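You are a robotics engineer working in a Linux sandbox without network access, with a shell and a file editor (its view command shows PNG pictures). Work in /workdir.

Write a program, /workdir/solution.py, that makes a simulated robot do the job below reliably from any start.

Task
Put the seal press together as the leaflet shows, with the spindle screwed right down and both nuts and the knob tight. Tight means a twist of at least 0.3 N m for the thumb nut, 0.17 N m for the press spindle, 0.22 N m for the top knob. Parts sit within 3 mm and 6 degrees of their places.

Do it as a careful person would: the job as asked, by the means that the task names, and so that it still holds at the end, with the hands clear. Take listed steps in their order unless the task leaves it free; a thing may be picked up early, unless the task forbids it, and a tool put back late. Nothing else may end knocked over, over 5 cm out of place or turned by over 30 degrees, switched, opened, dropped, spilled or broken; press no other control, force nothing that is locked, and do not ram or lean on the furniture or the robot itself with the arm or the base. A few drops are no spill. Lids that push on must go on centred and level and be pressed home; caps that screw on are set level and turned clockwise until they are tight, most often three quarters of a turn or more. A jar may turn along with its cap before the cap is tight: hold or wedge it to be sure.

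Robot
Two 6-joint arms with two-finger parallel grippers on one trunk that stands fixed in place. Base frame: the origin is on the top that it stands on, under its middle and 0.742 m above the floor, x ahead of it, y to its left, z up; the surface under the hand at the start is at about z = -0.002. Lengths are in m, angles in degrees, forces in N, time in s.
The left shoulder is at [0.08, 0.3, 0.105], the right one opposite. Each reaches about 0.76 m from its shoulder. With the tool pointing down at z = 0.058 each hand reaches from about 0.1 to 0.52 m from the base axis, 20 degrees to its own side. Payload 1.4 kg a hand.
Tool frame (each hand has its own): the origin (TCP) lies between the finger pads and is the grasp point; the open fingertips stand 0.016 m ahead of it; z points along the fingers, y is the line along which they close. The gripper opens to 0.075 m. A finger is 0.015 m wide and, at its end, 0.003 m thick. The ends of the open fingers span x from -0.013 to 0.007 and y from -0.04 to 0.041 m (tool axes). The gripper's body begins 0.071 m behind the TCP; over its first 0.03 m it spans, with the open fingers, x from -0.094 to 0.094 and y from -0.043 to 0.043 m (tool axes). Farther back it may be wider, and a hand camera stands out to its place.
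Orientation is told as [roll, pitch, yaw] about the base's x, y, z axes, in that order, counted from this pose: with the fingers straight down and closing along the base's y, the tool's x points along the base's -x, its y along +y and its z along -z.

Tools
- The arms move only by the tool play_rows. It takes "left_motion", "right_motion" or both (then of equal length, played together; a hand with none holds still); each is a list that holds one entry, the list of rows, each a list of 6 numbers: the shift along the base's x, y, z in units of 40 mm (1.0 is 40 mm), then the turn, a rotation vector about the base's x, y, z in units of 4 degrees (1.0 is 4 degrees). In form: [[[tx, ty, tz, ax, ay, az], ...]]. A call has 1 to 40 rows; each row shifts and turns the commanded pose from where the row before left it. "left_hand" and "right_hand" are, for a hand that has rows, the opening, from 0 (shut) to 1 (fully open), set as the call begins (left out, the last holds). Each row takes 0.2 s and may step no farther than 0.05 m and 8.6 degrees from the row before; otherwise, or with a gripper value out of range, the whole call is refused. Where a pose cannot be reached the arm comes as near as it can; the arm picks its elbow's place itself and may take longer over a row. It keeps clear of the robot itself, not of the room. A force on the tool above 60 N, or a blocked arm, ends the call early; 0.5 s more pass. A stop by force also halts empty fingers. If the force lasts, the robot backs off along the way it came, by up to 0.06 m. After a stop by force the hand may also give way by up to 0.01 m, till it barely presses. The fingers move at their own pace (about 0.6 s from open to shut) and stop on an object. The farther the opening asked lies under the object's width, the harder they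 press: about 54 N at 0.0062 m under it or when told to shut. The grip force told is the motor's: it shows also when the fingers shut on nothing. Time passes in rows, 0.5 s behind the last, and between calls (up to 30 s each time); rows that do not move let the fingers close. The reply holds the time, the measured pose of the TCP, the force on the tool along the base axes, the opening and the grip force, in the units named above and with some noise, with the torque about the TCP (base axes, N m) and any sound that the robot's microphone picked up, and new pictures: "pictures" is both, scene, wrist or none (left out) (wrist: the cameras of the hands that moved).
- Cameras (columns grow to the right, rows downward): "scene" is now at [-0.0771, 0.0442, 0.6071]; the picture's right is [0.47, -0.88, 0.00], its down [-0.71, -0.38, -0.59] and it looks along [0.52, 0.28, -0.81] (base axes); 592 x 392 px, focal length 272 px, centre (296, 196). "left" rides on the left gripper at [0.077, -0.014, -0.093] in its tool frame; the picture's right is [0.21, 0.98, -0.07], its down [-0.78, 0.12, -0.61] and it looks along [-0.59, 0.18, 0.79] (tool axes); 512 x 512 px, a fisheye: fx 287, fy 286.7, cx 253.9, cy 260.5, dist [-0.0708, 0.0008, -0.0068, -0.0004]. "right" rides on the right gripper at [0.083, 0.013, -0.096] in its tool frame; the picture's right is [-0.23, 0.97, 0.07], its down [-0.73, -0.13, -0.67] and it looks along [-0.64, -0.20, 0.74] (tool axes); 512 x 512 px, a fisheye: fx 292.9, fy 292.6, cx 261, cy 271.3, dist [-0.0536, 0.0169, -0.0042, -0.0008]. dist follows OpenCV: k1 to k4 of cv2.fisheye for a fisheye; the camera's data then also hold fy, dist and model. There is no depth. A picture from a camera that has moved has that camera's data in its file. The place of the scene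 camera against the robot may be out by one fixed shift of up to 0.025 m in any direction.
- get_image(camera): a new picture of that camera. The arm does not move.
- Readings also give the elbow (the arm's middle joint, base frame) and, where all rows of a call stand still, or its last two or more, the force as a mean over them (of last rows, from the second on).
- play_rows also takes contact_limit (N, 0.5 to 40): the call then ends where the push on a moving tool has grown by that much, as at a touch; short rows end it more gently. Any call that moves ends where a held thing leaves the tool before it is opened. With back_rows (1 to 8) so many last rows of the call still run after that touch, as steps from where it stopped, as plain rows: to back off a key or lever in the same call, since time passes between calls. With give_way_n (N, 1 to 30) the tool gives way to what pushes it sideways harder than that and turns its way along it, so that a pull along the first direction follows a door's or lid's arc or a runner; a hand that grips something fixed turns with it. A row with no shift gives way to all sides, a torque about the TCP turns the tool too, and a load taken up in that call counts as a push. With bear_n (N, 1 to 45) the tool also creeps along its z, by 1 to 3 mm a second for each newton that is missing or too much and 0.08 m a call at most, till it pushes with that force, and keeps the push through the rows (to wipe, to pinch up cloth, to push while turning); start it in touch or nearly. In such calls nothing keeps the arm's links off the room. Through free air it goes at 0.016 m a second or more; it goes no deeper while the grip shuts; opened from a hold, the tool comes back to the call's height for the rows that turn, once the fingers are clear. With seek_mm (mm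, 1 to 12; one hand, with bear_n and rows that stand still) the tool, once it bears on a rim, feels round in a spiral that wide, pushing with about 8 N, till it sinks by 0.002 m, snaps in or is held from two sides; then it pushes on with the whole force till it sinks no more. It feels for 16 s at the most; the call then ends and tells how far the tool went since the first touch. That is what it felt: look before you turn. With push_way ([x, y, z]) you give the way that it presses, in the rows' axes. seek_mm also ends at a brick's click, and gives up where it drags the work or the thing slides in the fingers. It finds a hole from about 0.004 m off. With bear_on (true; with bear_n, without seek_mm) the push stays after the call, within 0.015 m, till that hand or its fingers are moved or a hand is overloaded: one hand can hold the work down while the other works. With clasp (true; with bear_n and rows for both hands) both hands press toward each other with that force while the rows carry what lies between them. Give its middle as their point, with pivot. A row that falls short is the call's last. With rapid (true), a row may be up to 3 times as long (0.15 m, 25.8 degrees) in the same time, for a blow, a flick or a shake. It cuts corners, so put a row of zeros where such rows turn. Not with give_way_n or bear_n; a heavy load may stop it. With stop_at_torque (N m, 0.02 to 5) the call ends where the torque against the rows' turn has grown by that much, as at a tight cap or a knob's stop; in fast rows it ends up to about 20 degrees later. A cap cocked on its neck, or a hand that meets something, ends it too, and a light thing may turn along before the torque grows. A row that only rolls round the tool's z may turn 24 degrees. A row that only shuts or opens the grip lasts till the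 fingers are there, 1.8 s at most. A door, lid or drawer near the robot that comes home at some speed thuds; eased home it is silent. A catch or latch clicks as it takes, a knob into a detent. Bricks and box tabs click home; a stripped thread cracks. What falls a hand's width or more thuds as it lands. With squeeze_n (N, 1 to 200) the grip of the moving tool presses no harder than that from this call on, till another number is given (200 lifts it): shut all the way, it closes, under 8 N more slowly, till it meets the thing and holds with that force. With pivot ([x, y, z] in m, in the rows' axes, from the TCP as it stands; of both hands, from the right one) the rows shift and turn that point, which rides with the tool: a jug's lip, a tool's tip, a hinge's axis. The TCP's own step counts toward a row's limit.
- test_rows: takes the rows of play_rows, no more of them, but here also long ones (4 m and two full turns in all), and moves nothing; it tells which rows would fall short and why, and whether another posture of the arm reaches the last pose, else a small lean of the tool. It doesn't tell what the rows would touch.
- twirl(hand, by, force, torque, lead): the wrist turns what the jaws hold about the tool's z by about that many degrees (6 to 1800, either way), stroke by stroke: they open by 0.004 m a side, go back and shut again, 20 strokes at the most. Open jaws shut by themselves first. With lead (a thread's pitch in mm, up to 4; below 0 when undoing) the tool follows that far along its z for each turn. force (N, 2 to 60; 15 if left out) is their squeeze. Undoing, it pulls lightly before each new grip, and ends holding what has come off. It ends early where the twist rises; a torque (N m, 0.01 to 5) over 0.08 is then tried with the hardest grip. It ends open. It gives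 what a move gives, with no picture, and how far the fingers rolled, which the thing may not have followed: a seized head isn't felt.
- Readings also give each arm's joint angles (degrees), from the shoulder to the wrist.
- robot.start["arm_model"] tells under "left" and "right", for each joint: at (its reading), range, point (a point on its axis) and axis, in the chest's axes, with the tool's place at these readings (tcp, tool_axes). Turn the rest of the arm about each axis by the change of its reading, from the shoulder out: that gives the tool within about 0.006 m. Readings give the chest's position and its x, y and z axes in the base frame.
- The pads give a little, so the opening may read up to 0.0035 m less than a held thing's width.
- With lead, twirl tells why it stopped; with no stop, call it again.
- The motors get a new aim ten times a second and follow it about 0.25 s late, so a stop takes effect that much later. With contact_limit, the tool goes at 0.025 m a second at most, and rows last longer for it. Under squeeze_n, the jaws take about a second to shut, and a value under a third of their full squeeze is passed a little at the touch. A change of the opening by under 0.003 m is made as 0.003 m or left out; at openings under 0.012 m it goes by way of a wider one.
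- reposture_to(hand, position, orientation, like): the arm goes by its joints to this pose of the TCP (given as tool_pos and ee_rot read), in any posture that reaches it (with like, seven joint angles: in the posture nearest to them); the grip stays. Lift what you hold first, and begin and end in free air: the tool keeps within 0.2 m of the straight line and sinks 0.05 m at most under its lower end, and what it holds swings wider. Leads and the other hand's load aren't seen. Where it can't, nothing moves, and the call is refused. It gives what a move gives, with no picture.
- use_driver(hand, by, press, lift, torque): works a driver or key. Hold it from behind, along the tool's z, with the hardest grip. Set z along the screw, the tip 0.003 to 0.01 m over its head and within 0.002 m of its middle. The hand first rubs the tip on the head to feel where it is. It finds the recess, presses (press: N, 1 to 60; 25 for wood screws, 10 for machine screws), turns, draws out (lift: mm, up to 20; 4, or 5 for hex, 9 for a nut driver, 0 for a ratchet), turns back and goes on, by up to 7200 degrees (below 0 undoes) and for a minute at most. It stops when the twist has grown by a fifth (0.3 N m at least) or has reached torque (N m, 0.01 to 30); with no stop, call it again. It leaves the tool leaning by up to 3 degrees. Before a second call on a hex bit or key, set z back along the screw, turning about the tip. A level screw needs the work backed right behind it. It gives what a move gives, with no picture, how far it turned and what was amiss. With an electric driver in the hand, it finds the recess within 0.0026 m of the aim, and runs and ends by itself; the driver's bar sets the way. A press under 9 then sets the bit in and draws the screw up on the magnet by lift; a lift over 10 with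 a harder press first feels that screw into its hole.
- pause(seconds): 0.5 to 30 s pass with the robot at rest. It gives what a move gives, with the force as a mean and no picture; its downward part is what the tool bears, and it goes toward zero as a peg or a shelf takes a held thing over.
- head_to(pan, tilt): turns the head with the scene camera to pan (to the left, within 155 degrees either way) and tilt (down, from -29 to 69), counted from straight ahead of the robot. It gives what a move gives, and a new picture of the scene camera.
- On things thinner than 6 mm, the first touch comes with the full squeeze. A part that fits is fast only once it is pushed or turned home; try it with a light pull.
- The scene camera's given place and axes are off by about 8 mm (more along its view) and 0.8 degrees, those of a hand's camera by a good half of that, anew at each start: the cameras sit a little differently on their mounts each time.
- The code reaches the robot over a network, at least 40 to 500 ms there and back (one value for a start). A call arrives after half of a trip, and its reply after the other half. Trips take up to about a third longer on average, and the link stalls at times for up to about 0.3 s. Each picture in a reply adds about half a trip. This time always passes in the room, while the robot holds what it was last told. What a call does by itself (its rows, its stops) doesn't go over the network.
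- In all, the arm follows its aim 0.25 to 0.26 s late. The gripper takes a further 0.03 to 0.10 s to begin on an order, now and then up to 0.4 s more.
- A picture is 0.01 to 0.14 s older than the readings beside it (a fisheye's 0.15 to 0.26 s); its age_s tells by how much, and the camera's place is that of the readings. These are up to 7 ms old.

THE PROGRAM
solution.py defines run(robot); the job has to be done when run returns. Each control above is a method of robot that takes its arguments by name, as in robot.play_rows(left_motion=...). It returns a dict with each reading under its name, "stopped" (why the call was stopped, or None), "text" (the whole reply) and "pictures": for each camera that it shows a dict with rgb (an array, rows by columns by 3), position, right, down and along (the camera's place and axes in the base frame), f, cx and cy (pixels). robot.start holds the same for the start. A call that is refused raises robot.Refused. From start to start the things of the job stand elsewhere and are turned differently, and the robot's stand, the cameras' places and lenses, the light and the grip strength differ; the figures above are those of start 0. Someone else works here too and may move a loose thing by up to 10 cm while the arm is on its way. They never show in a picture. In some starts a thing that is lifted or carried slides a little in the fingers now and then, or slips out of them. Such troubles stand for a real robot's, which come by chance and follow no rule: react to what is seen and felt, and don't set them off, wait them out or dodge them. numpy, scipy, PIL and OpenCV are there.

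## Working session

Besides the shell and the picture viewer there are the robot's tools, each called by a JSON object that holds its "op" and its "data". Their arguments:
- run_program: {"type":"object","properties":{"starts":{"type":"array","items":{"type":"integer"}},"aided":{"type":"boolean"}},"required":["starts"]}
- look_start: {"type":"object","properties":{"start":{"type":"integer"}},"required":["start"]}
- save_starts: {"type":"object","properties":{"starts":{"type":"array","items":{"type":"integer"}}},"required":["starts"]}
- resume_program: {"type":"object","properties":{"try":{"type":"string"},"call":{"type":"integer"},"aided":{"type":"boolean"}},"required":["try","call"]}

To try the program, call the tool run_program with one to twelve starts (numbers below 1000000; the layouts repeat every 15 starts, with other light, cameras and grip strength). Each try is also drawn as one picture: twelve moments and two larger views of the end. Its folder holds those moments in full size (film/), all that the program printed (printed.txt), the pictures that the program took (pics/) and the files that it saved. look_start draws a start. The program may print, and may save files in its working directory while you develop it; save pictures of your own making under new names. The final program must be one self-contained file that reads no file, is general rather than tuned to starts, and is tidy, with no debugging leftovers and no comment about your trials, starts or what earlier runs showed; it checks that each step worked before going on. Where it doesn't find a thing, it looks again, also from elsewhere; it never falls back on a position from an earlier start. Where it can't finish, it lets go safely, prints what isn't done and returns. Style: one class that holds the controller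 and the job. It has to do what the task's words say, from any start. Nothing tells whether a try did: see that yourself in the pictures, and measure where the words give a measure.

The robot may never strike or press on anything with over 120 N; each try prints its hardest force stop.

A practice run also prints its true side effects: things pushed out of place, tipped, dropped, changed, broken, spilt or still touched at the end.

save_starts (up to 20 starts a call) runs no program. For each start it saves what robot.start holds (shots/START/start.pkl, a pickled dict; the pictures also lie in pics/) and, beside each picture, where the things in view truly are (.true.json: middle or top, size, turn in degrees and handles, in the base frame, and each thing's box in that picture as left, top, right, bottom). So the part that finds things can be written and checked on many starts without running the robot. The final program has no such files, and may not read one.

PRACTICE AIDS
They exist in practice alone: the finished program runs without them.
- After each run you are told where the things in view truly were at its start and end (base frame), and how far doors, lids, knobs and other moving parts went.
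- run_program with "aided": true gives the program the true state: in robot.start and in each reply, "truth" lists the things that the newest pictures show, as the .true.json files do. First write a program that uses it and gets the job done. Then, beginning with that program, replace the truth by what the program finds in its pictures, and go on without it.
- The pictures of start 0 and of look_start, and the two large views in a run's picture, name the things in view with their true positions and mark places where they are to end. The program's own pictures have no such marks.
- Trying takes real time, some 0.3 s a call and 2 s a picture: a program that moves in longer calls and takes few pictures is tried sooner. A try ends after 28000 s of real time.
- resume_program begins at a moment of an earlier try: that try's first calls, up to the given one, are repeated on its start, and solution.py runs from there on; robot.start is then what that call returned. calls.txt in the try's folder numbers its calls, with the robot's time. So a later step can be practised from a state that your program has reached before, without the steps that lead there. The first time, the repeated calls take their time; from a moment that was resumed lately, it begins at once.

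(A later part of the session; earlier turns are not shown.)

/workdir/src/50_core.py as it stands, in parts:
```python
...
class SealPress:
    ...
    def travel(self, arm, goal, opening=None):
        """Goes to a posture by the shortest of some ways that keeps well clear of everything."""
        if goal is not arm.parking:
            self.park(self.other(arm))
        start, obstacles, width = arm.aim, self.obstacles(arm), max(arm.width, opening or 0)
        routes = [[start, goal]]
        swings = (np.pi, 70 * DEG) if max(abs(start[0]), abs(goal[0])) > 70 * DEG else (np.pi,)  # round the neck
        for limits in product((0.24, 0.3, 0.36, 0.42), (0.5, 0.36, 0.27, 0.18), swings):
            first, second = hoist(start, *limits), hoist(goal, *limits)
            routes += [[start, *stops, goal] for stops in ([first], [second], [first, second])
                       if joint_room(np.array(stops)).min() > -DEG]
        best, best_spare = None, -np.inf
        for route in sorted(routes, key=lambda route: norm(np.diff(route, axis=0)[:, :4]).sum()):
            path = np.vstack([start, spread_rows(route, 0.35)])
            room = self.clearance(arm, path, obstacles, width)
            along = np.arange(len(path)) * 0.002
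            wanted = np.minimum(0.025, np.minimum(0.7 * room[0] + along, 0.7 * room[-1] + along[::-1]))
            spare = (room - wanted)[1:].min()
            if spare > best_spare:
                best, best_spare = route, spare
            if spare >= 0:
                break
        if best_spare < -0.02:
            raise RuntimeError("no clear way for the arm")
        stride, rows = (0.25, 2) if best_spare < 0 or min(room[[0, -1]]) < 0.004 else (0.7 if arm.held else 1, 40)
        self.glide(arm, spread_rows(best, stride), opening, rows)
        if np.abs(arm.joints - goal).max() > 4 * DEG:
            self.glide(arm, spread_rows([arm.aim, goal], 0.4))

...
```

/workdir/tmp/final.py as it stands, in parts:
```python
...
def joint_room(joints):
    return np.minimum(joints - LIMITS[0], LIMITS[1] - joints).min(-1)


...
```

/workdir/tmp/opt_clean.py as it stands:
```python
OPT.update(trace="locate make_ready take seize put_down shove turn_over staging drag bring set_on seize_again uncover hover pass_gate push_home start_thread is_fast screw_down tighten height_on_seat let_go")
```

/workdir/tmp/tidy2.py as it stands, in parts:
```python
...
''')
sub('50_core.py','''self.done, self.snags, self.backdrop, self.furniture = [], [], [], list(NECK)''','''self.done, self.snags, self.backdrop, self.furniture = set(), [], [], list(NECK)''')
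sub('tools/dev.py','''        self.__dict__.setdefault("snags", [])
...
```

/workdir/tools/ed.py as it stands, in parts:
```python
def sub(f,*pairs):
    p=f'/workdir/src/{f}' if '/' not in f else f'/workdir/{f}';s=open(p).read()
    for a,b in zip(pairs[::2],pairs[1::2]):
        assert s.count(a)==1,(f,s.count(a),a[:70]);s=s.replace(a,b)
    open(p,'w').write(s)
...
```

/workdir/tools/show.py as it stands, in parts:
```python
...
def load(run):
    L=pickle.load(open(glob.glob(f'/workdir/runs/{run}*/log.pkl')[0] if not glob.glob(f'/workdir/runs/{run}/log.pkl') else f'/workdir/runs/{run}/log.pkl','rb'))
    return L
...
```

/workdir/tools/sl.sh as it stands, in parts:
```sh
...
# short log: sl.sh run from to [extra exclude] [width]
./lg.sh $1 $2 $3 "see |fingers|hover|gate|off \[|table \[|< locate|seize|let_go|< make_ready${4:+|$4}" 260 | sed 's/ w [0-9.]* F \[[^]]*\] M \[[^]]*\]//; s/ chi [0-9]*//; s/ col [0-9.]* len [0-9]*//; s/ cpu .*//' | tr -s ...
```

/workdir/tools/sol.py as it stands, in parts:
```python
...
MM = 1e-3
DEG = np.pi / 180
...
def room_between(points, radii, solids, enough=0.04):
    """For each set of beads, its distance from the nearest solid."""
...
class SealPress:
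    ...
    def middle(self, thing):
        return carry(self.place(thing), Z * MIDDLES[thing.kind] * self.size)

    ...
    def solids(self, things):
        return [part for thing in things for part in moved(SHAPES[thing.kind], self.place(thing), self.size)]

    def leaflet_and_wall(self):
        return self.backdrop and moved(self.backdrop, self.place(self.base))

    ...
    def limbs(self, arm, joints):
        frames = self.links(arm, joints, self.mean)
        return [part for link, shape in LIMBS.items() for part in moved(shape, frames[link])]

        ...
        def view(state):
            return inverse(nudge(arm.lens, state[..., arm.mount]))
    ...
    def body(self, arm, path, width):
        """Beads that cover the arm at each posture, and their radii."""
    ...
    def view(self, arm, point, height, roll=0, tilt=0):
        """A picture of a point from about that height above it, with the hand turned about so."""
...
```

View /workdir/tmp/a.png

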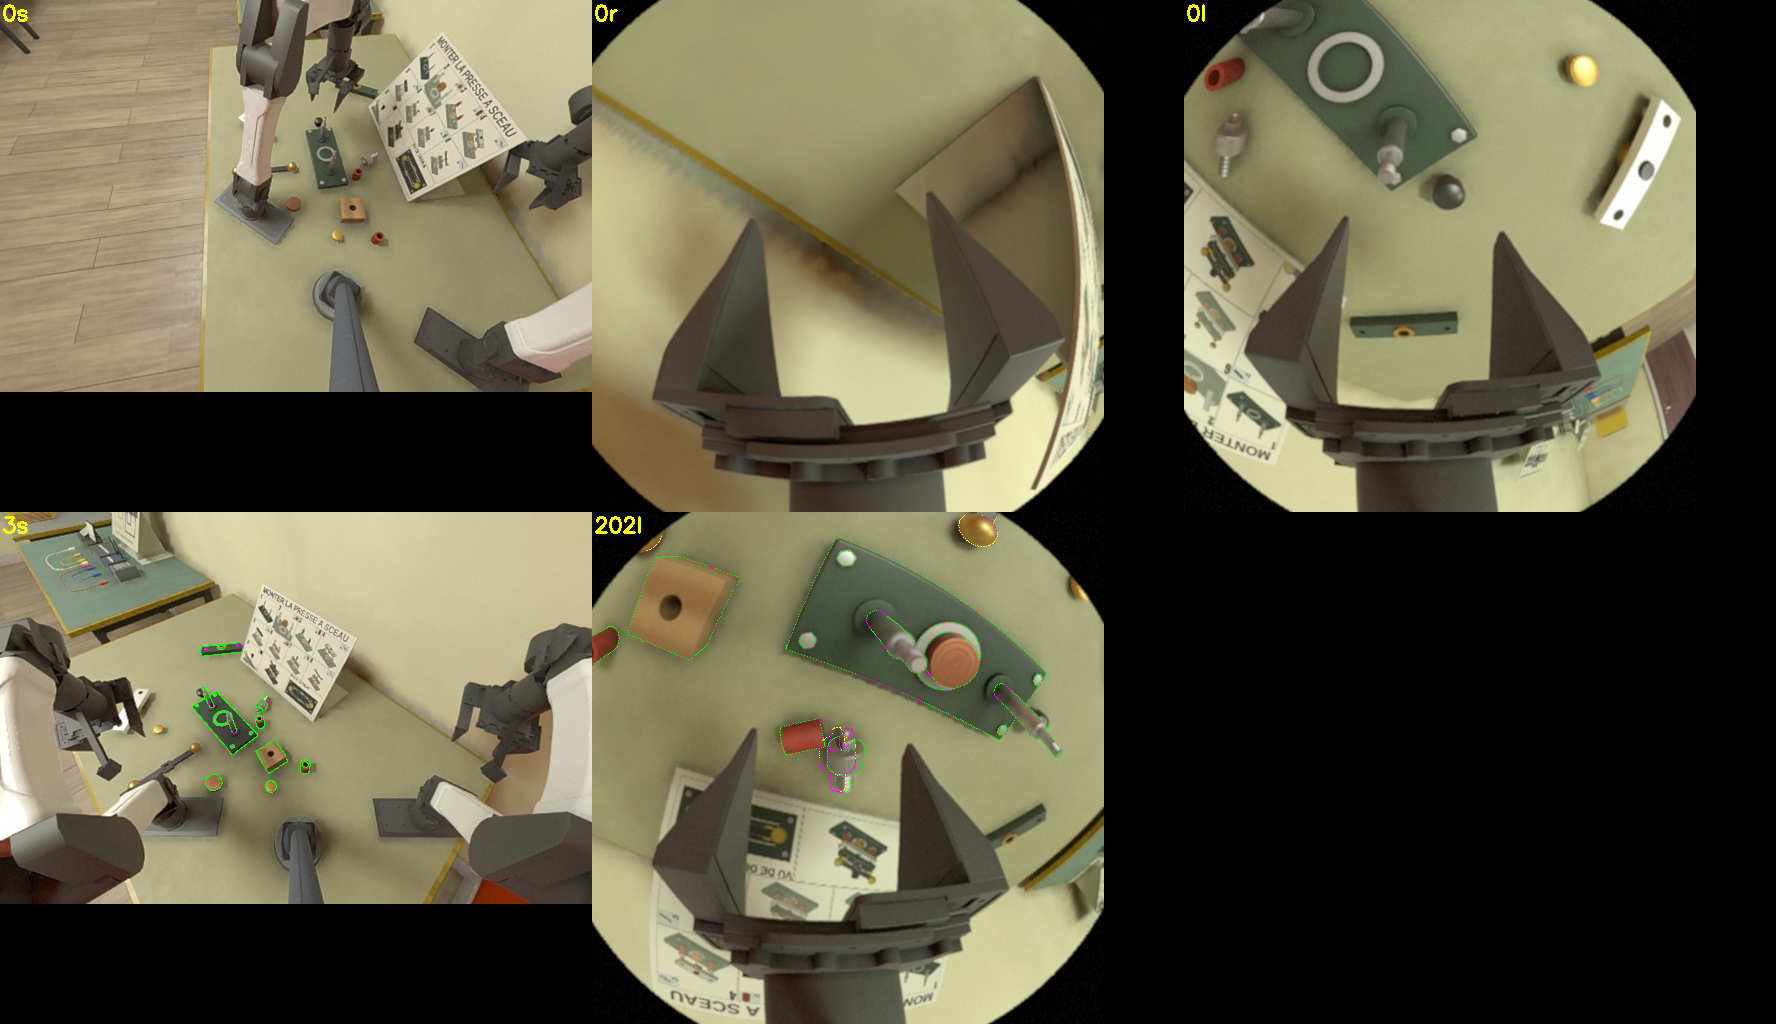

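```bash
cd /workdir/tools; cp ../tmp/opt_clean.py opt.py; export OMP_NUM_THREADS=1 OPENBLAS_NUM_THREADS=1; cat > ncw2.py <<'E'
import sys
import sol
sys.modules['solution']=sol
from replay import *
run='062_start189'
class J(SealPress):
    def glide(s,arm,path,opening=None,rows=40):
        arm.joints=arm.aim=path[-1]
    def look(s,arm):return None
    def clearance(s,arm,path,obst,width=None):
        r=super().clearance(arm,path,obst,width)
        if s.trace_ and arm is s.arms[1]:
            i=r.argmin();pts,rad=s.body(arm,[path[i]],arm.width);out=[]
            for name,S in [('leaflet',s.leaflet_and_wall()[:1]),('wall',s.leaflet_and_wall()[1:]),('furn',s.furniture),('things',s.solids(s.things)),('other',s.limbs(s.arms[0],s.arms[0].parking))]:
                x=room_between(pts[0][:,None],rad[:,None],S,0.3); out.append((float(round(x.min()/MM)),name,int(x.argmin())))
            s.seen.append((round(r.min()*1000),int(i),len(r),min(out),(path[i]/DEG).round(),(path[-1]/DEG).round()))
        return r
f=sorted(glob.glob(f'/workdir/runs/{run}/mark_*recovered.pkl'))[3]
j=J.__new__(J); j.__dict__.update(pickle.load(open(f,'rb'))[1]);j.trace_=True;j.seen=[]
for a in j.arms:a.joints=a.aim=a.parking
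try:j.view(j.arms[1],j.middle(j.base),0.16)
except RuntimeError as e:print(e)
for s in sorted(j.seen[1:],key=lambda s:-s[0])[:8]:print(*s)
E
python ncw2.py
```

```text
no clear way for the arm
-27 7 53 (-27.0, 'wall', 13) [-14. -32. 112.  79.  -0.   0.] [63. 18. 85. 30. -0.  0.]
-28 7 52 (-28.0, 'wall', 13) [-15. -32. 114.  77.  -0.   0.] [63. 18. 85. 30. -0.  0.]
-28 7 55 (-28.0, 'wall', 13) [-14. -30. 108.  81.  -0.   0.] [63. 18. 85. 30. -0.  0.]
-30 7 51 (-30.0, 'wall', 13) [-14. -33. 116.  75.  -0.   0.] [63. 18. 85. 30. -0.  0.]
-36 8 53 (-36.0, 'wall', 13) [-16. -33. 114.  74.  -0.   0.] [63. 18. 85. 30. -0.  0.]
-37 8 52 (-37.0, 'wall', 13) [-15. -33. 116.  72.  -0.   0.] [63. 18. 85. 30. -0.  0.]
-40 9 50 (-40.0, 'wall', 13) [ -9. -26. 107.  77.  -0.   0.] [63. 18. 85. 30. -0.  0.]
-41 9 54 (-41.0, 'wall', 13) [-10. -25. 101.  81.  -0.   0.] [63. 18. 85. 30. -0.  0.]
```

```bash
cd /workdir/tools; export OMP_NUM_THREADS=1 OPENBLAS_NUM_THREADS=1; python - <<'E'
from ed import *
sub('50_core.py','''            routes += [[start, *stops, goal] for stops in ([first], [second], [first, second])
                       if joint_room(np.array(stops)).min() > -DEG]
''','''            swung, unswung = np.r_[second[0], first[1:]], np.r_[first[0], second[1:]]
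            ways = [first], [second], [first, second], [first, swung], [unswung, second]
            routes += [[start, *stops, goal] for stops in ways if joint_room(np.array(stops)).min() > -DEG]
''')
E
cd ..; ./build.sh; cd tools; python ncw2.py | head -4; for r in 197 201; do echo == $r; grep -E "TROUBLE|FOUND (nut|knob|sleeve|die)|< (shove|drag|staging|uncover)" ../runs/062_start$r/dev.txt | awk '/practice drop/{f=1} f' | tr -s ' ' | sed 's/ w [0-9.]* F.*tcp/ tcp/; s/ @ .*//; s/ chi [0-9]*//' | cut -c1-170 | head -42; done
```

```text
-26 3 63 (-26.0, 'wall', 13) [-28. -35. 115.  80.   0.   0.] [63. 18. 85. 30. -0.  0.]
-26 3 63 (-26.0, 'wall', 13) [-28. -35. 115.  80.   0.   0.] [63. 18. 85. 30. -0.  0.]
-26 3 63 (-26.0, 'wall', 13) [-28. -35. 115.  80.   0.   0.] [63. 18. 85. 30. -0.  0.]
-26 3 63 (-26.0, 'wall', 13) [-28. -35. 115.  80.   0.   0.] [63. 18. 85. 30. -0.  0.]
== 197
[115 238s] !!! TROUBLE practice drop of the sleeve
[158 358s] !!! TROUBLE the sleeve is not to be found
[167 387s] FOUND sleeve True face 0 sc 0.94 col 0.37 len 220 [268. -251. 33.] err [2.2 -2.2 2.4] true [0.266 -0.249 0.023] yaw -34.0 tilt 0
[169 395s] FOUND sleeve True face 0 sc 0.94 col 0.46 len 209 [267. -251. 33.] err [1.5 -1.8 2.7] true [0.266 -0.249 0.023] yaw -34.0 tilt 0
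[222 489s] FOUND sleeve True face 0 sc 0.98 col 0.43 len 236 [131. 124. 21.] err [1.8 0.2 5.6] true [0.129 0.124 0.008] yaw 12.0 tilt 0
[420 792s] FOUND nut True face 0 sc 0.91 col 0.83 len 136 [184. -208. 5.] err [1.5 -2.3 3.5] true [0.182 -0.206 -0.001] yaw -84.0 tilt 0
[437 824s] !!! TROUBLE practice drop of the nut
[482 946s] !!! TROUBLE the nut is not to be found
[491 970s] FOUND nut True face 0 sc 0.74 col 0.87 len 115 [247. -199. 19.] err [-0.1 -3. 1.1] true [0.247 -0.196 0.015] yaw -88.0 tilt 0
[501 1011s] FOUND nut True face 0 sc 0.88 col 0.76 len 96 [247. -199. 19.] err [0. -3.4 1.2] true [0.247 -0.196 0.015] yaw -88.0 tilt 0
[528 1117s] !!! TROUBLE the nut is not to be found
[545 1171s] FOUND nut True face 0 sc 0.85 col 0.80 len 96 [247. -199. 19.] err [-0.1 -3.1 1.1] true [0.247 -0.196 0.015] yaw -88.0 tilt 0
[572 1282s] !!! TROUBLE the nut is not to be found
[581 1306s] FOUND nut True face 0 sc 0.72 col 0.86 len 115 [247. -199. 19.] err [-0.1 -3.1 1.] true [0.247 -0.196 0.015] yaw -88.0 tilt 0
[585 1325s] FOUND nut True face 90 sc 0.80 col 0.90 len 96 [247. -199. 22.] err [2.2 -1.7 7.3] true [0.247 -0.196 0.015] yaw -88.0 tilt 0
[587 1333s] FOUND nut True face 90 sc 0.83 col 0.83 len 101 [247. -199. 22.] err [2.5 -4.5 7.3] true [0.247 -0.196 0.015] yaw -88.0 tilt 0
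[589 1342s] FOUND nut True face 90 sc 0.81 col 0.87 len 103 [247. -199. 22.] err [2.8 -3. 7.5] true [0.247 -0.196 0.015] yaw -88.0 tilt 0
[597 1376s] FOUND nut True face 0 sc 0.84 col 0.82 len 96 [247. -199. 19.] err [-0. -3.3 1.1] true [0.247 -0.196 0.015] yaw -88.0 tilt 0
[599 1384s] FOUND nut True face 0 sc 0.72 col 0.85 len 107 [247. -199. 19.] err [-0.1 -2.7 0.8] true [0.247 -0.196 0.015] yaw -88.0 tilt 0
[744 1652s] FOUND nut True face 0 sc 0.95 col 0.71 len 135 [216. -396. 6.] err [-0.9 -3.2 3.6] true [0.217 -0.393 -0.001] yaw -99.0 tilt 0
[830 1844s] < staging None tcp [269.8 -289.1 141.7] [0.275 -0.291 0.006] yaw 162.0 tilt 90
[830 1844s] < drag False tcp [269.8 -289.1 141.7] [0.275 -0.291 0.006] yaw 162.0 tilt 90
[853 1878s] < shove True tcp [344. -293.3 63.5] [0.377 -0.293 0.006] yaw 58.0 tilt 90
[857 1887s] < staging (right,[-4.8 0. 38.6],[340.8 -486.1 10.7]) tcp [371.4 -292.7 101.3] [0.377 -0.293 0.006] yaw 58.0 tilt 90
[1037 2292s] FOUND knob True face 0 sc 0.93 col 0.84 len 139 [330. -30. 12.] err [0.6 -4.3 3.5] true [0.329 -0.026 0.005] yaw 150.0 tilt 0
[1054 2326s] !!! TROUBLE practice drop of the knob
[1067 2352s] FOUND knob True face 0 sc 0.89 col 0.71 len 42 [143. -167. 12.] err [-1.1 -1.5 3.9] true [0.144 -0.165 0.005] yaw 22.0 tilt 93
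[1069 2357s] FOUND knob True face 90 sc 0.95 col 0.76 len 127 [143. -164. 9.] err [0.2 -1.8 4.1] true [0.144 -0.165 0.005] yaw 22.0 tilt 93
[1071 2365s] FOUND knob True face 90 sc 0.83 col 0.71 len 161 [143. -164. 8.] err [-0.2 -1.9 3.3] true [0.144 -0.165 0.005] yaw 22.0 tilt 93
[1075 2379s] FOUND knob True face 90 sc 0.88 col 0.71 len 161 [143. -164. 9.] err [-0. -2.1 3.7] true [0.144 -0.165 0.005] yaw 22.0 tilt 93
== 201
[38 82s] !!! TROUBLE practice drop of the die
[79 185s] !!! TROUBLE the die is not to be found
[88 209s] FOUND die True face 0 sc 0.77 col 0.89 len 143 [295. 220. 25.] err [3.5 3.7 -1.5] true [0.292 0.216 0.02] yaw -150.0 tilt 12
[90 215s] FOUND die True face 0 sc 0.79 col 0.90 len 150 [294. 221. 25.] err [1.6 4.6 -1.3] true [0.292 0.216 0.02] yaw -150.0 tilt 12
[139 283s] FOUND sleeve True face 0 sc 0.96 col 0.73 len 200 [128. 121. 21.] err [-0.4 4.4 3.9] true [0.128 0.117 0.009] yaw 46.0 tilt 0
[186 354s] FOUND sleeve True face 0 sc 0.97 col 0.63 len 241 [244. -140. 22.] err [-1.8 1.8 5.5] true [0.246 -0.142 0.009] yaw 171.0 tilt 0
[303 515s] !!! TROUBLE the plate is not where it was
[394 658s] FOUND nut True face 0 sc 0.99 col 0.81 len 127 [246. 14. 7.] err [-0.2 3. 3.1] true [0.246 0.011 0.001] yaw 98.0 tilt 0
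[411 687s] !!! TROUBLE practice drop of the nut
[452 796s] !!! TROUBLE the nut is not to be found
[463 822s] FOUND nut True face 0 sc 0.78 col 0.79 len 132 [270. 162. 103.] err [1.6 4.2 2.3] true [0.268 0.158 0.098] yaw -176.0 tilt 0
[465 830s] FOUND nut True face 0 sc 0.78 col 0.79 len 125 [269. 162. 104.] err [1.4 4. 2.7] true [0.268 0.158 0.098] yaw -176.0 tilt 0
[545 997s] FOUND nut True face 0 sc 0.99 col 0.79 len 127 [131. -15. 7.] err [-0.7 2.2 3.6] true [0.132 -0.017 0.001] yaw -54.0 tilt 0
[751 1435s] FOUND knob True face 0 sc 0.98 col 0.82 len 129 [398. 309. 12.] err [1.6 3.3 3.1] true [0.396 0.306 0.006] yaw 93.0 tilt 0
[768 1464s] !!! TROUBLE practice drop of the knob
[811 1590s] !!! TROUBLE the knob is not to be found
[903 1796s] !!! TROUBLE the knob is not to be found
[942 1849s] FOUND knob True face 0 sc 0.70 col 0.69 len 119 [263. 226. 110.] err [0.9 4. 3.1] true [0.262 0.222 0.104] yaw 139.0 tilt 0
[944 1857s] FOUND knob True face 0 sc 0.73 col 0.77 len 134 [263. 227. 110.] err [1.3 4.7 3.] true [0.262 0.222 0.104] yaw 139.0 tilt 0
[944 1857s] < staging (left,[-0.2 1. 25.1],[389.4 271.1 -3.5]) tcp [262.3 226.5 201.3] [0.262 0.222 0.104] yaw 139.0 tilt 0
[969 1905s] FOUND knob True face 0 sc 0.98 col 0.83 len 127 [391. 271. 13.] err [1.4 4. 3.2] true [0.39 0.267 0.006] yaw 13.0 tilt 0
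[973 1920s] FOUND knob True face 0 sc 0.98 col 0.83 len 128 [392. 271. 12.] err [1.5 3.7 3.1] true [0.39 0.267 0.006] yaw 13.0 tilt 0
```

```bash
cd /workdir && cat build.sh && cat tools/opt.py && ls tmp | head -100 && ls | head -50 && wc -l src/*.py
```

```text
#!/bin/bash
# build.sh [final]
cd /workdir
cat src/*.py > tmp/final.py
cat tmp/final.py tools/dev.py > tools/sol.py
if [ "$1" = final ]; then cp tmp/final.py solution.py; else cp tools/sol.py solution.py; fi
cd tools && python3 -c "import sol"
OPT.update(trace="locate make_ready take seize put_down shove turn_over staging drag bring set_on seize_again uncover hover pass_gate push_home start_thread is_fast screw_down tighten height_on_seat let_go")
a.png
a0.png
a1.png
a2.png
a3.png
b.png
base0.pkl
base1.pkl
bases.pkl
c.png
cal.pkl
dies.pkl
dies2.pkl
dt0.pkl
dt1.pkl
ee0.pkl
ee1.pkl
final.py
final_045.py
final_051.py
final_057.py
g_19.pkl
g_22.pkl
g_new.pkl
g_old.pkl
green.npy
hw0.pkl
hw1.pkl
l1.txt
l2.txt
m0.png
m1.png
m2.png
m3.png
mc0.txt
mc1.txt
o1
o2
oldmarks
opt_clean.py
opt_nut.py
paints.pkl
paints2.pkl
parts1.pkl
rows.pkl
s.txt
sd6a.txt
sd6b.txt
sdR.npy
sp.pkl
sp0.pkl
sp1.pkl
sp3_0.pkl
sp3_1.pkl
spindles.pkl
sq0.pkl
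sq1.pkl
src_051
src_060
src_ctx10
src_ctx11
src_ctx12
src_ctx13
src_ctx14
src_ctx4
src_ctx5
src_ctx6
src_ctx7
src_ctx8
src_ctx9
st0.pkl
st1.pkl
tidy1.py
tidy2.py
tints.pkl
tw0.pkl
tw1.pkl
w.txt
build.sh
pics
runs
shots
solution.py
src
start0
tmp
tools
   126 src/10_geometry.py
    86 src/20_shapes.py
   134 src/30_fit.py
    76 src/35_detect.py
   112 src/40_arm.py
    46 src/45_parts.py
   395 src/50_core.py
   245 src/60_find.py
   780 src/70_job.py
  2000 total
```

```bash
cd /workdir && for f in src/*.py; do diff -u tmp/src_060/$(basename $f) $f; done | head -300
```

```text
--- tmp/src_060/10_geometry.py	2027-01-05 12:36:18.234266398 +0000
+++ src/10_geometry.py	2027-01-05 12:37:39.946182148 +0000
@@ -18,6 +18,7 @@
 DEG = np.pi / 180
 HANDS = ("left", "right")
 X, Y, Z = np.eye(3)
+FLAT = X + Y
 
 
 # ---------------------------------------------------------------- poses and cameras
--- tmp/src_060/40_arm.py	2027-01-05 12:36:18.234655969 +0000
+++ src/40_arm.py	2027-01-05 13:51:00.037244215 +0000
@@ -102,7 +102,8 @@
     """For each set of beads, its distance from the nearest solid."""
     room = np.full(points.shape[:-1], enough)
     radii = np.broadcast_to(radii, room.shape)
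-    low, high = points.min((0, 1)) - enough - radii.max(), points.max((0, 1)) + enough + radii.max()
+    margin = enough + radii.max(initial=0)
+    low, high = points.min((0, 1), initial=np.inf) - margin, points.max((0, 1), initial=-np.inf) + margin
     for part in solids:
         if (part.corners.max(0) > low).all() and (part.corners.min(0) < high).all():
             near = ((points - part.middle) ** 2) @ np.ones(3) < (part.radius + radii + enough) ** 2
--- tmp/src_060/50_core.py	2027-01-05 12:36:18.235277440 +0000
+++ src/50_core.py	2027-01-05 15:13:13.836793738 +0000
@@ -76,9 +76,10 @@
         return self.kit[KIT.index(kind)]
 
     def new_thing(self, kind):
-        """rest: its pose on its support, once it has been seen. trail: the places where it has lain."""
+        """rest: its pose on its support, once it has been seen. trail: the places where it has lain.
+        misses: how many searches for it have failed."""
         return Record(kind=kind, slot=self.unknown(np.zeros(6)), rest=None, trail=[],
-                      found=False, fitted=False, fallen=False, upended=False)
+                      found=False, fitted=False, fallen=False, upended=False, misses=0)
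 
     def new_arm(self, hand):
         """aim: the posture last commanded. side: the way in which each joint last moved."""
@@ -359,8 +360,9 @@
         swings = (np.pi, 70 * DEG) if max(abs(start[0]), abs(goal[0])) > 70 * DEG else (np.pi,)  # round the neck
         for limits in product((0.24, 0.3, 0.36, 0.42), (0.5, 0.36, 0.27, 0.18), swings):
             first, second = hoist(start, *limits), hoist(goal, *limits)
-            routes += [[start, *stops, goal] for stops in ([first], [second], [first, second])
-                       if joint_room(np.array(stops)).min() > -DEG]
+            swung, unswung = np.r_[second[0], first[1:]], np.r_[first[0], second[1:]]
+            ways = [first], [second], [first, second], [first, swung], [unswung, second]
+            routes += [[start, *stops, goal] for stops in ways if joint_room(np.array(stops)).min() > -DEG]
         best, best_spare = None, -np.inf
         for route in sorted(routes, key=lambda route: norm(np.diff(route, axis=0)[:, :4]).sum()):
             path = np.vstack([start, spread_rows(route, 0.35)])
--- tmp/src_060/60_find.py	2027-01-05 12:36:18.235099750 +0000
+++ src/60_find.py	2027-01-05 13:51:00.036617524 +0000
@@ -16,15 +16,38 @@
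         return (np.min([norm(points[:, :2] - arm.foot[:2]) for arm in self.arms], 0) < reach) & (points[:, 0] > -0.12)
 
     def resting(self, kind, face, points, spins, slope=0):
-        """Poses of a thing that lies on that face with its middle over these points."""
+        """Poses of a thing that lies on that face with its middle over these points, whose heights count from the
+        table."""
         rest = rescaled(tipped(kind, face, slope), self.size)
         height = self.table_height - min(part.corners[:, 2].min() for part in moved(SHAPES[kind], rest, self.size))
-        height += 5.5 * self.mm * (kind == "spindle" and face == 0)
-        if kind != "base":
-            spots = carry(inverse(self.place(self.base)), points)
-            on_base = (np.abs(spots[:, :2]) < np.array([110, 45]) * self.mm).all(1)
-            height = height + 14.7 * self.mm * on_base
-        return shift(points[:, 0], points[:, 1], height) @ turn(Z, spins) @ rest
+        return pose(position=points + height * Z) @ turn(Z, spins) @ rest
+
+    def lodgings(self, thing, picture, grid):
+        """Points on and beside the other things, and the mask in which a thing that has lodged there would show."""
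+        others, level = self.solids(other for other in self.kit if other.found), self.table_height * Z
+        spots = [level + grid[room_between(grid[:, None], 0, others, 0.07) < 0.07]]
+        for part in others:
+            tops = spots[0] * FLAT + (part.corners[:, 2].max() - 1.5 * MM) * Z
+            spots.append(tops[(tops @ part.planes[:, :3].T + part.planes[:, 3] < 0).all(1)] + 1.5 * MM * Z)
+        spots = np.vstack(spots)
+        alike = [part for part in others if part.paint == SHAPES[thing.kind][0].paint and thing.kind in ROUND]
+        mask = blot(picture["free"].copy(), picture, alike + self.furniture, inverse(self.camera(picture)), 1)
+        return spots[room_between(spots[:, None] + 0.012 * Z, 0.01, others) > 0] - level, mask
+
+    def lies(self, thing, picture, table, points, grid):
+        """The ways in which a thing may lie: on which face, how sloping, over which points and within which mask."""
+        ways = [(0, points if thing.rest is None else points[norm(points - self.middle(thing)) < 0.15], table)]
+        if thing.misses and picture["arm"]:
+            lodgings = self.lodgings(thing, picture, grid)
+            ways += [(slope, *lodgings) for slope in ((0, 15, 30) if thing.kind in HEIGHTS else (0,))]
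+        elif thing.fallen and thing.kind in HEIGHTS:  # it may lean on the press
+            ways.append((30, grid[norm(grid - self.middle(self.base)) < 0.16], picture["free"]))
+        for face in FACES[thing.kind] if thing.fallen or thing.misses or thing.kind in ROUND else (0,):
+            if (thing.kind, face) == ("spindle", 0):  # it stands only in its block
+                blocks = [(*self.middle(block)[:2], 5.5 * self.mm) for block in self.things if block.kind == "block"]
+                yield face, 0, np.array(blocks), picture["free"]
+            else:
+                yield from ((face or 180 * thing.upended, *way) for way in ways)
 
     def guesses(self, kind, face, slope, picture, maps, points):
         """The few places among these points where the colours look most like that thing, each with its probes."""
@@ -65,29 +88,22 @@
     def discover(self, picture, things):
         """Looks for these things in a picture: anywhere, or round where they last were."""
         (free, table), eye = self.unexplained(picture), self.camera(picture)
-        if table.sum() < 2000:
+        grid = np.array(list(product(np.arange(-0.1, 0.85, 0.004), np.arange(-0.9, 0.9, 0.004), [0])))
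+        near = norm(grid + 0.01 * Z - eye[:3, 3]) < max(2.2 * eye[2, 3] - 0.12, 0.33)
+        grid = grid[near & self.within(grid, 0.75 if self.base.found else 0.47)]
+        if table.sum() < 2000 or not len(grid):
             return
         maps = paint_maps(picture, table, 0.08 * picture["f"] / eye[2, 3])
-        grid = np.array(list(product(np.arange(-0.1, 0.85, 0.004), np.arange(-0.9, 0.9, 0.004), [0.01])))
-        near = norm(grid - eye[:3, 3]) < max(2.2 * eye[2, 3] - 0.12, 0.33)
-        grid = grid[near & self.within(grid, 0.75 if self.base.found else 0.47)]
         hints = cv2.dilate(np.max([maps[paint] for paint in PAINTS if paint != "polish"], 0) * table, np.ones((5, 5)))
-        pixels = project(picture, carry(inverse(eye), grid)).round().astype(int)
+        pixels = project(picture, carry(inverse(eye), grid + 0.01 * Z)).round().astype(int)
         columns, rows = pixels.clip(0, np.subtract(free.shape[::-1], 1)).T
         hints = hints[rows, columns]
         points = grid[np.argsort(-hints)[:min(np.count_nonzero(hints > 0.25), 20000)]]
         for thing in things:
             merit, place, fit = 0, None, None
-            faces = FACES[thing.kind] if thing.fallen or thing.kind in ROUND else (0,)
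-            for slope, face in product((0, 30) if thing.fallen and thing.kind in HEIGHTS else (0,), faces):
-                mask, spots = table, points if thing.rest is None else points[norm(points - self.middle(thing)) < 0.15]
-                if (thing.kind, face) == ("spindle", 0):  # it stands only in its block
-                    blocks = [self.middle(block) for block in self.things if block.kind == "block"]
-                    mask, spots = picture["free"], np.array(blocks)
-                elif slope:  # it leans on the press
-                    mask, spots = picture["free"], grid[norm(grid - self.middle(self.base)) < 0.16]
-                shown = {paint: np.where(free if paint == "hole" else mask, maps[paint], 0.25) for paint in maps}
-                for guess in self.guesses(thing.kind, face or 180 * thing.upended, slope, picture, shown, spots):
+            for face, slope, spots, mask in self.lies(thing, picture, table, points, grid):
+                shown = {paint: np.where(free | mask if paint == "hole" else mask, maps[paint], 0.25) for paint in maps}
+                for guess in self.guesses(thing.kind, face, slope, picture, shown, spots):
                     trial = self.judge(thing.kind, picture, shown, free | mask, *guess)
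                     if trial[0] > merit:
                         merit, place, fit = trial
@@ -145,7 +161,7 @@
     def arm_for(self, point):
         """The working arm, unless the point lies behind the neck for it, or far off and nearer to the other."""
         def effort(arm):
-            barred = room_between(np.linspace(arm.foot, point, 30)[None] * [1, 1, 0], 0, NECK)[0] < 0
+            barred = room_between(np.linspace(arm.foot, point, 30)[None] * FLAT, 0, NECK)[0] < 0
             return barred, max(norm((point - arm.foot)[:2]), 0.64 * (arm is not self.worker))
         return min(self.arms, key=effort)
 
@@ -186,7 +202,7 @@
         self.worker = min(self.arms, key=lambda arm: norm(arm.foot - self.middle(self.base)))
         self.train(self.worker)
         self.place_leaflet(picture)
-        pictures = self.lookouts(self.tool(self.worker, self.worker.parking)[:3, 3] * [1, 1, 0])
+        pictures = self.lookouts(self.tool(self.worker, self.worker.parking)[:3, 3] * FLAT)
         while len(self.things) < len(self.kit) and (picture := next(pictures, None)):
             self.review(picture)
 
@@ -214,7 +230,7 @@
 
     def locate(self, thing):
         """Finds a loose part, and looks at it till two pictures in a row agree on how it lies."""
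-        pictures = self.lookouts(self.middle(self.base if thing.rest is None else thing) * [1, 1, 0])
+        pictures = self.lookouts(self.middle(self.base if thing.rest is None else thing) * FLAT)
         for attempt in range(24):
             if thing.found or attempt == 0 and thing.rest is not None:
                 with suppress(RuntimeError):
@@ -225,4 +241,5 @@
                     if attempt and (other is thing or (thing.kind, other.kind) == ("spindle", "block")):
                         other.found, other.rest = False, None
                 self.review(picture)
+        thing.misses += 1
         raise RuntimeError(f"the {thing.kind} is not to be found")
--- tmp/src_060/70_job.py	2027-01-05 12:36:18.234849509 +0000
+++ src/70_job.py	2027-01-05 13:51:00.037434155 +0000
@@ -174,7 +174,7 @@
     def free_places(self, arm, thing, face):
         """Places near the base where an arm might lay a part down on that face, the handiest first."""
         spins, *spots = np.array(list(product(np.arange(0, 360, 30) * DEG, *[np.arange(-0.3, 0.31, 0.025)] * 2))).T
-        places = self.resting(thing.kind, face, self.middle(self.base) + np.c_[(*spots, 0 * spins)], spins)
+        places = self.resting(thing.kind, face, self.middle(self.base) * FLAT + np.c_[(*spots, 0 * spins)], spins)
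         working, own = (norm(places[:, :2, 3] - side.foot[:2]) for side in (self.worker, arm))
         in_reach = (np.abs(working - 0.33) < 0.14) & (own < 0.52) & (places[:, 0, 3] > 0.08)
         good = in_reach & (np.abs(np.hypot(*spots) - 0.22) < 0.1)
@@ -641,7 +641,7 @@
     def lose(self, thing, place):
         """A part may have fallen from that place: it is to be looked for down there."""
         thing.fitted, thing.found, thing.upended, thing.fallen = False, False, False, True
-        middle = carry(place, [Z * MIDDLES[thing.kind]])
+        middle = carry(place, [Z * MIDDLES[thing.kind]]) * FLAT
         self.expect(thing, self.resting(thing.kind, FACES[thing.kind][0], middle, heading(place[:, 0]))[0], np.zeros(6))
 
     def suppose(self, thing, seat, height):
@@ -754,6 +754,8 @@
                 print(f"Trouble: {trouble}.")
                 self.snags += [self.tool(arm) for arm in self.arms if not (arm.held or thing.fitted)]
                 self.recover()
+            if thing.misses > 5:
+                break
         raise RuntimeError(f"the {thing.kind} could not be fitted")
 
     def open_steps(self):
```

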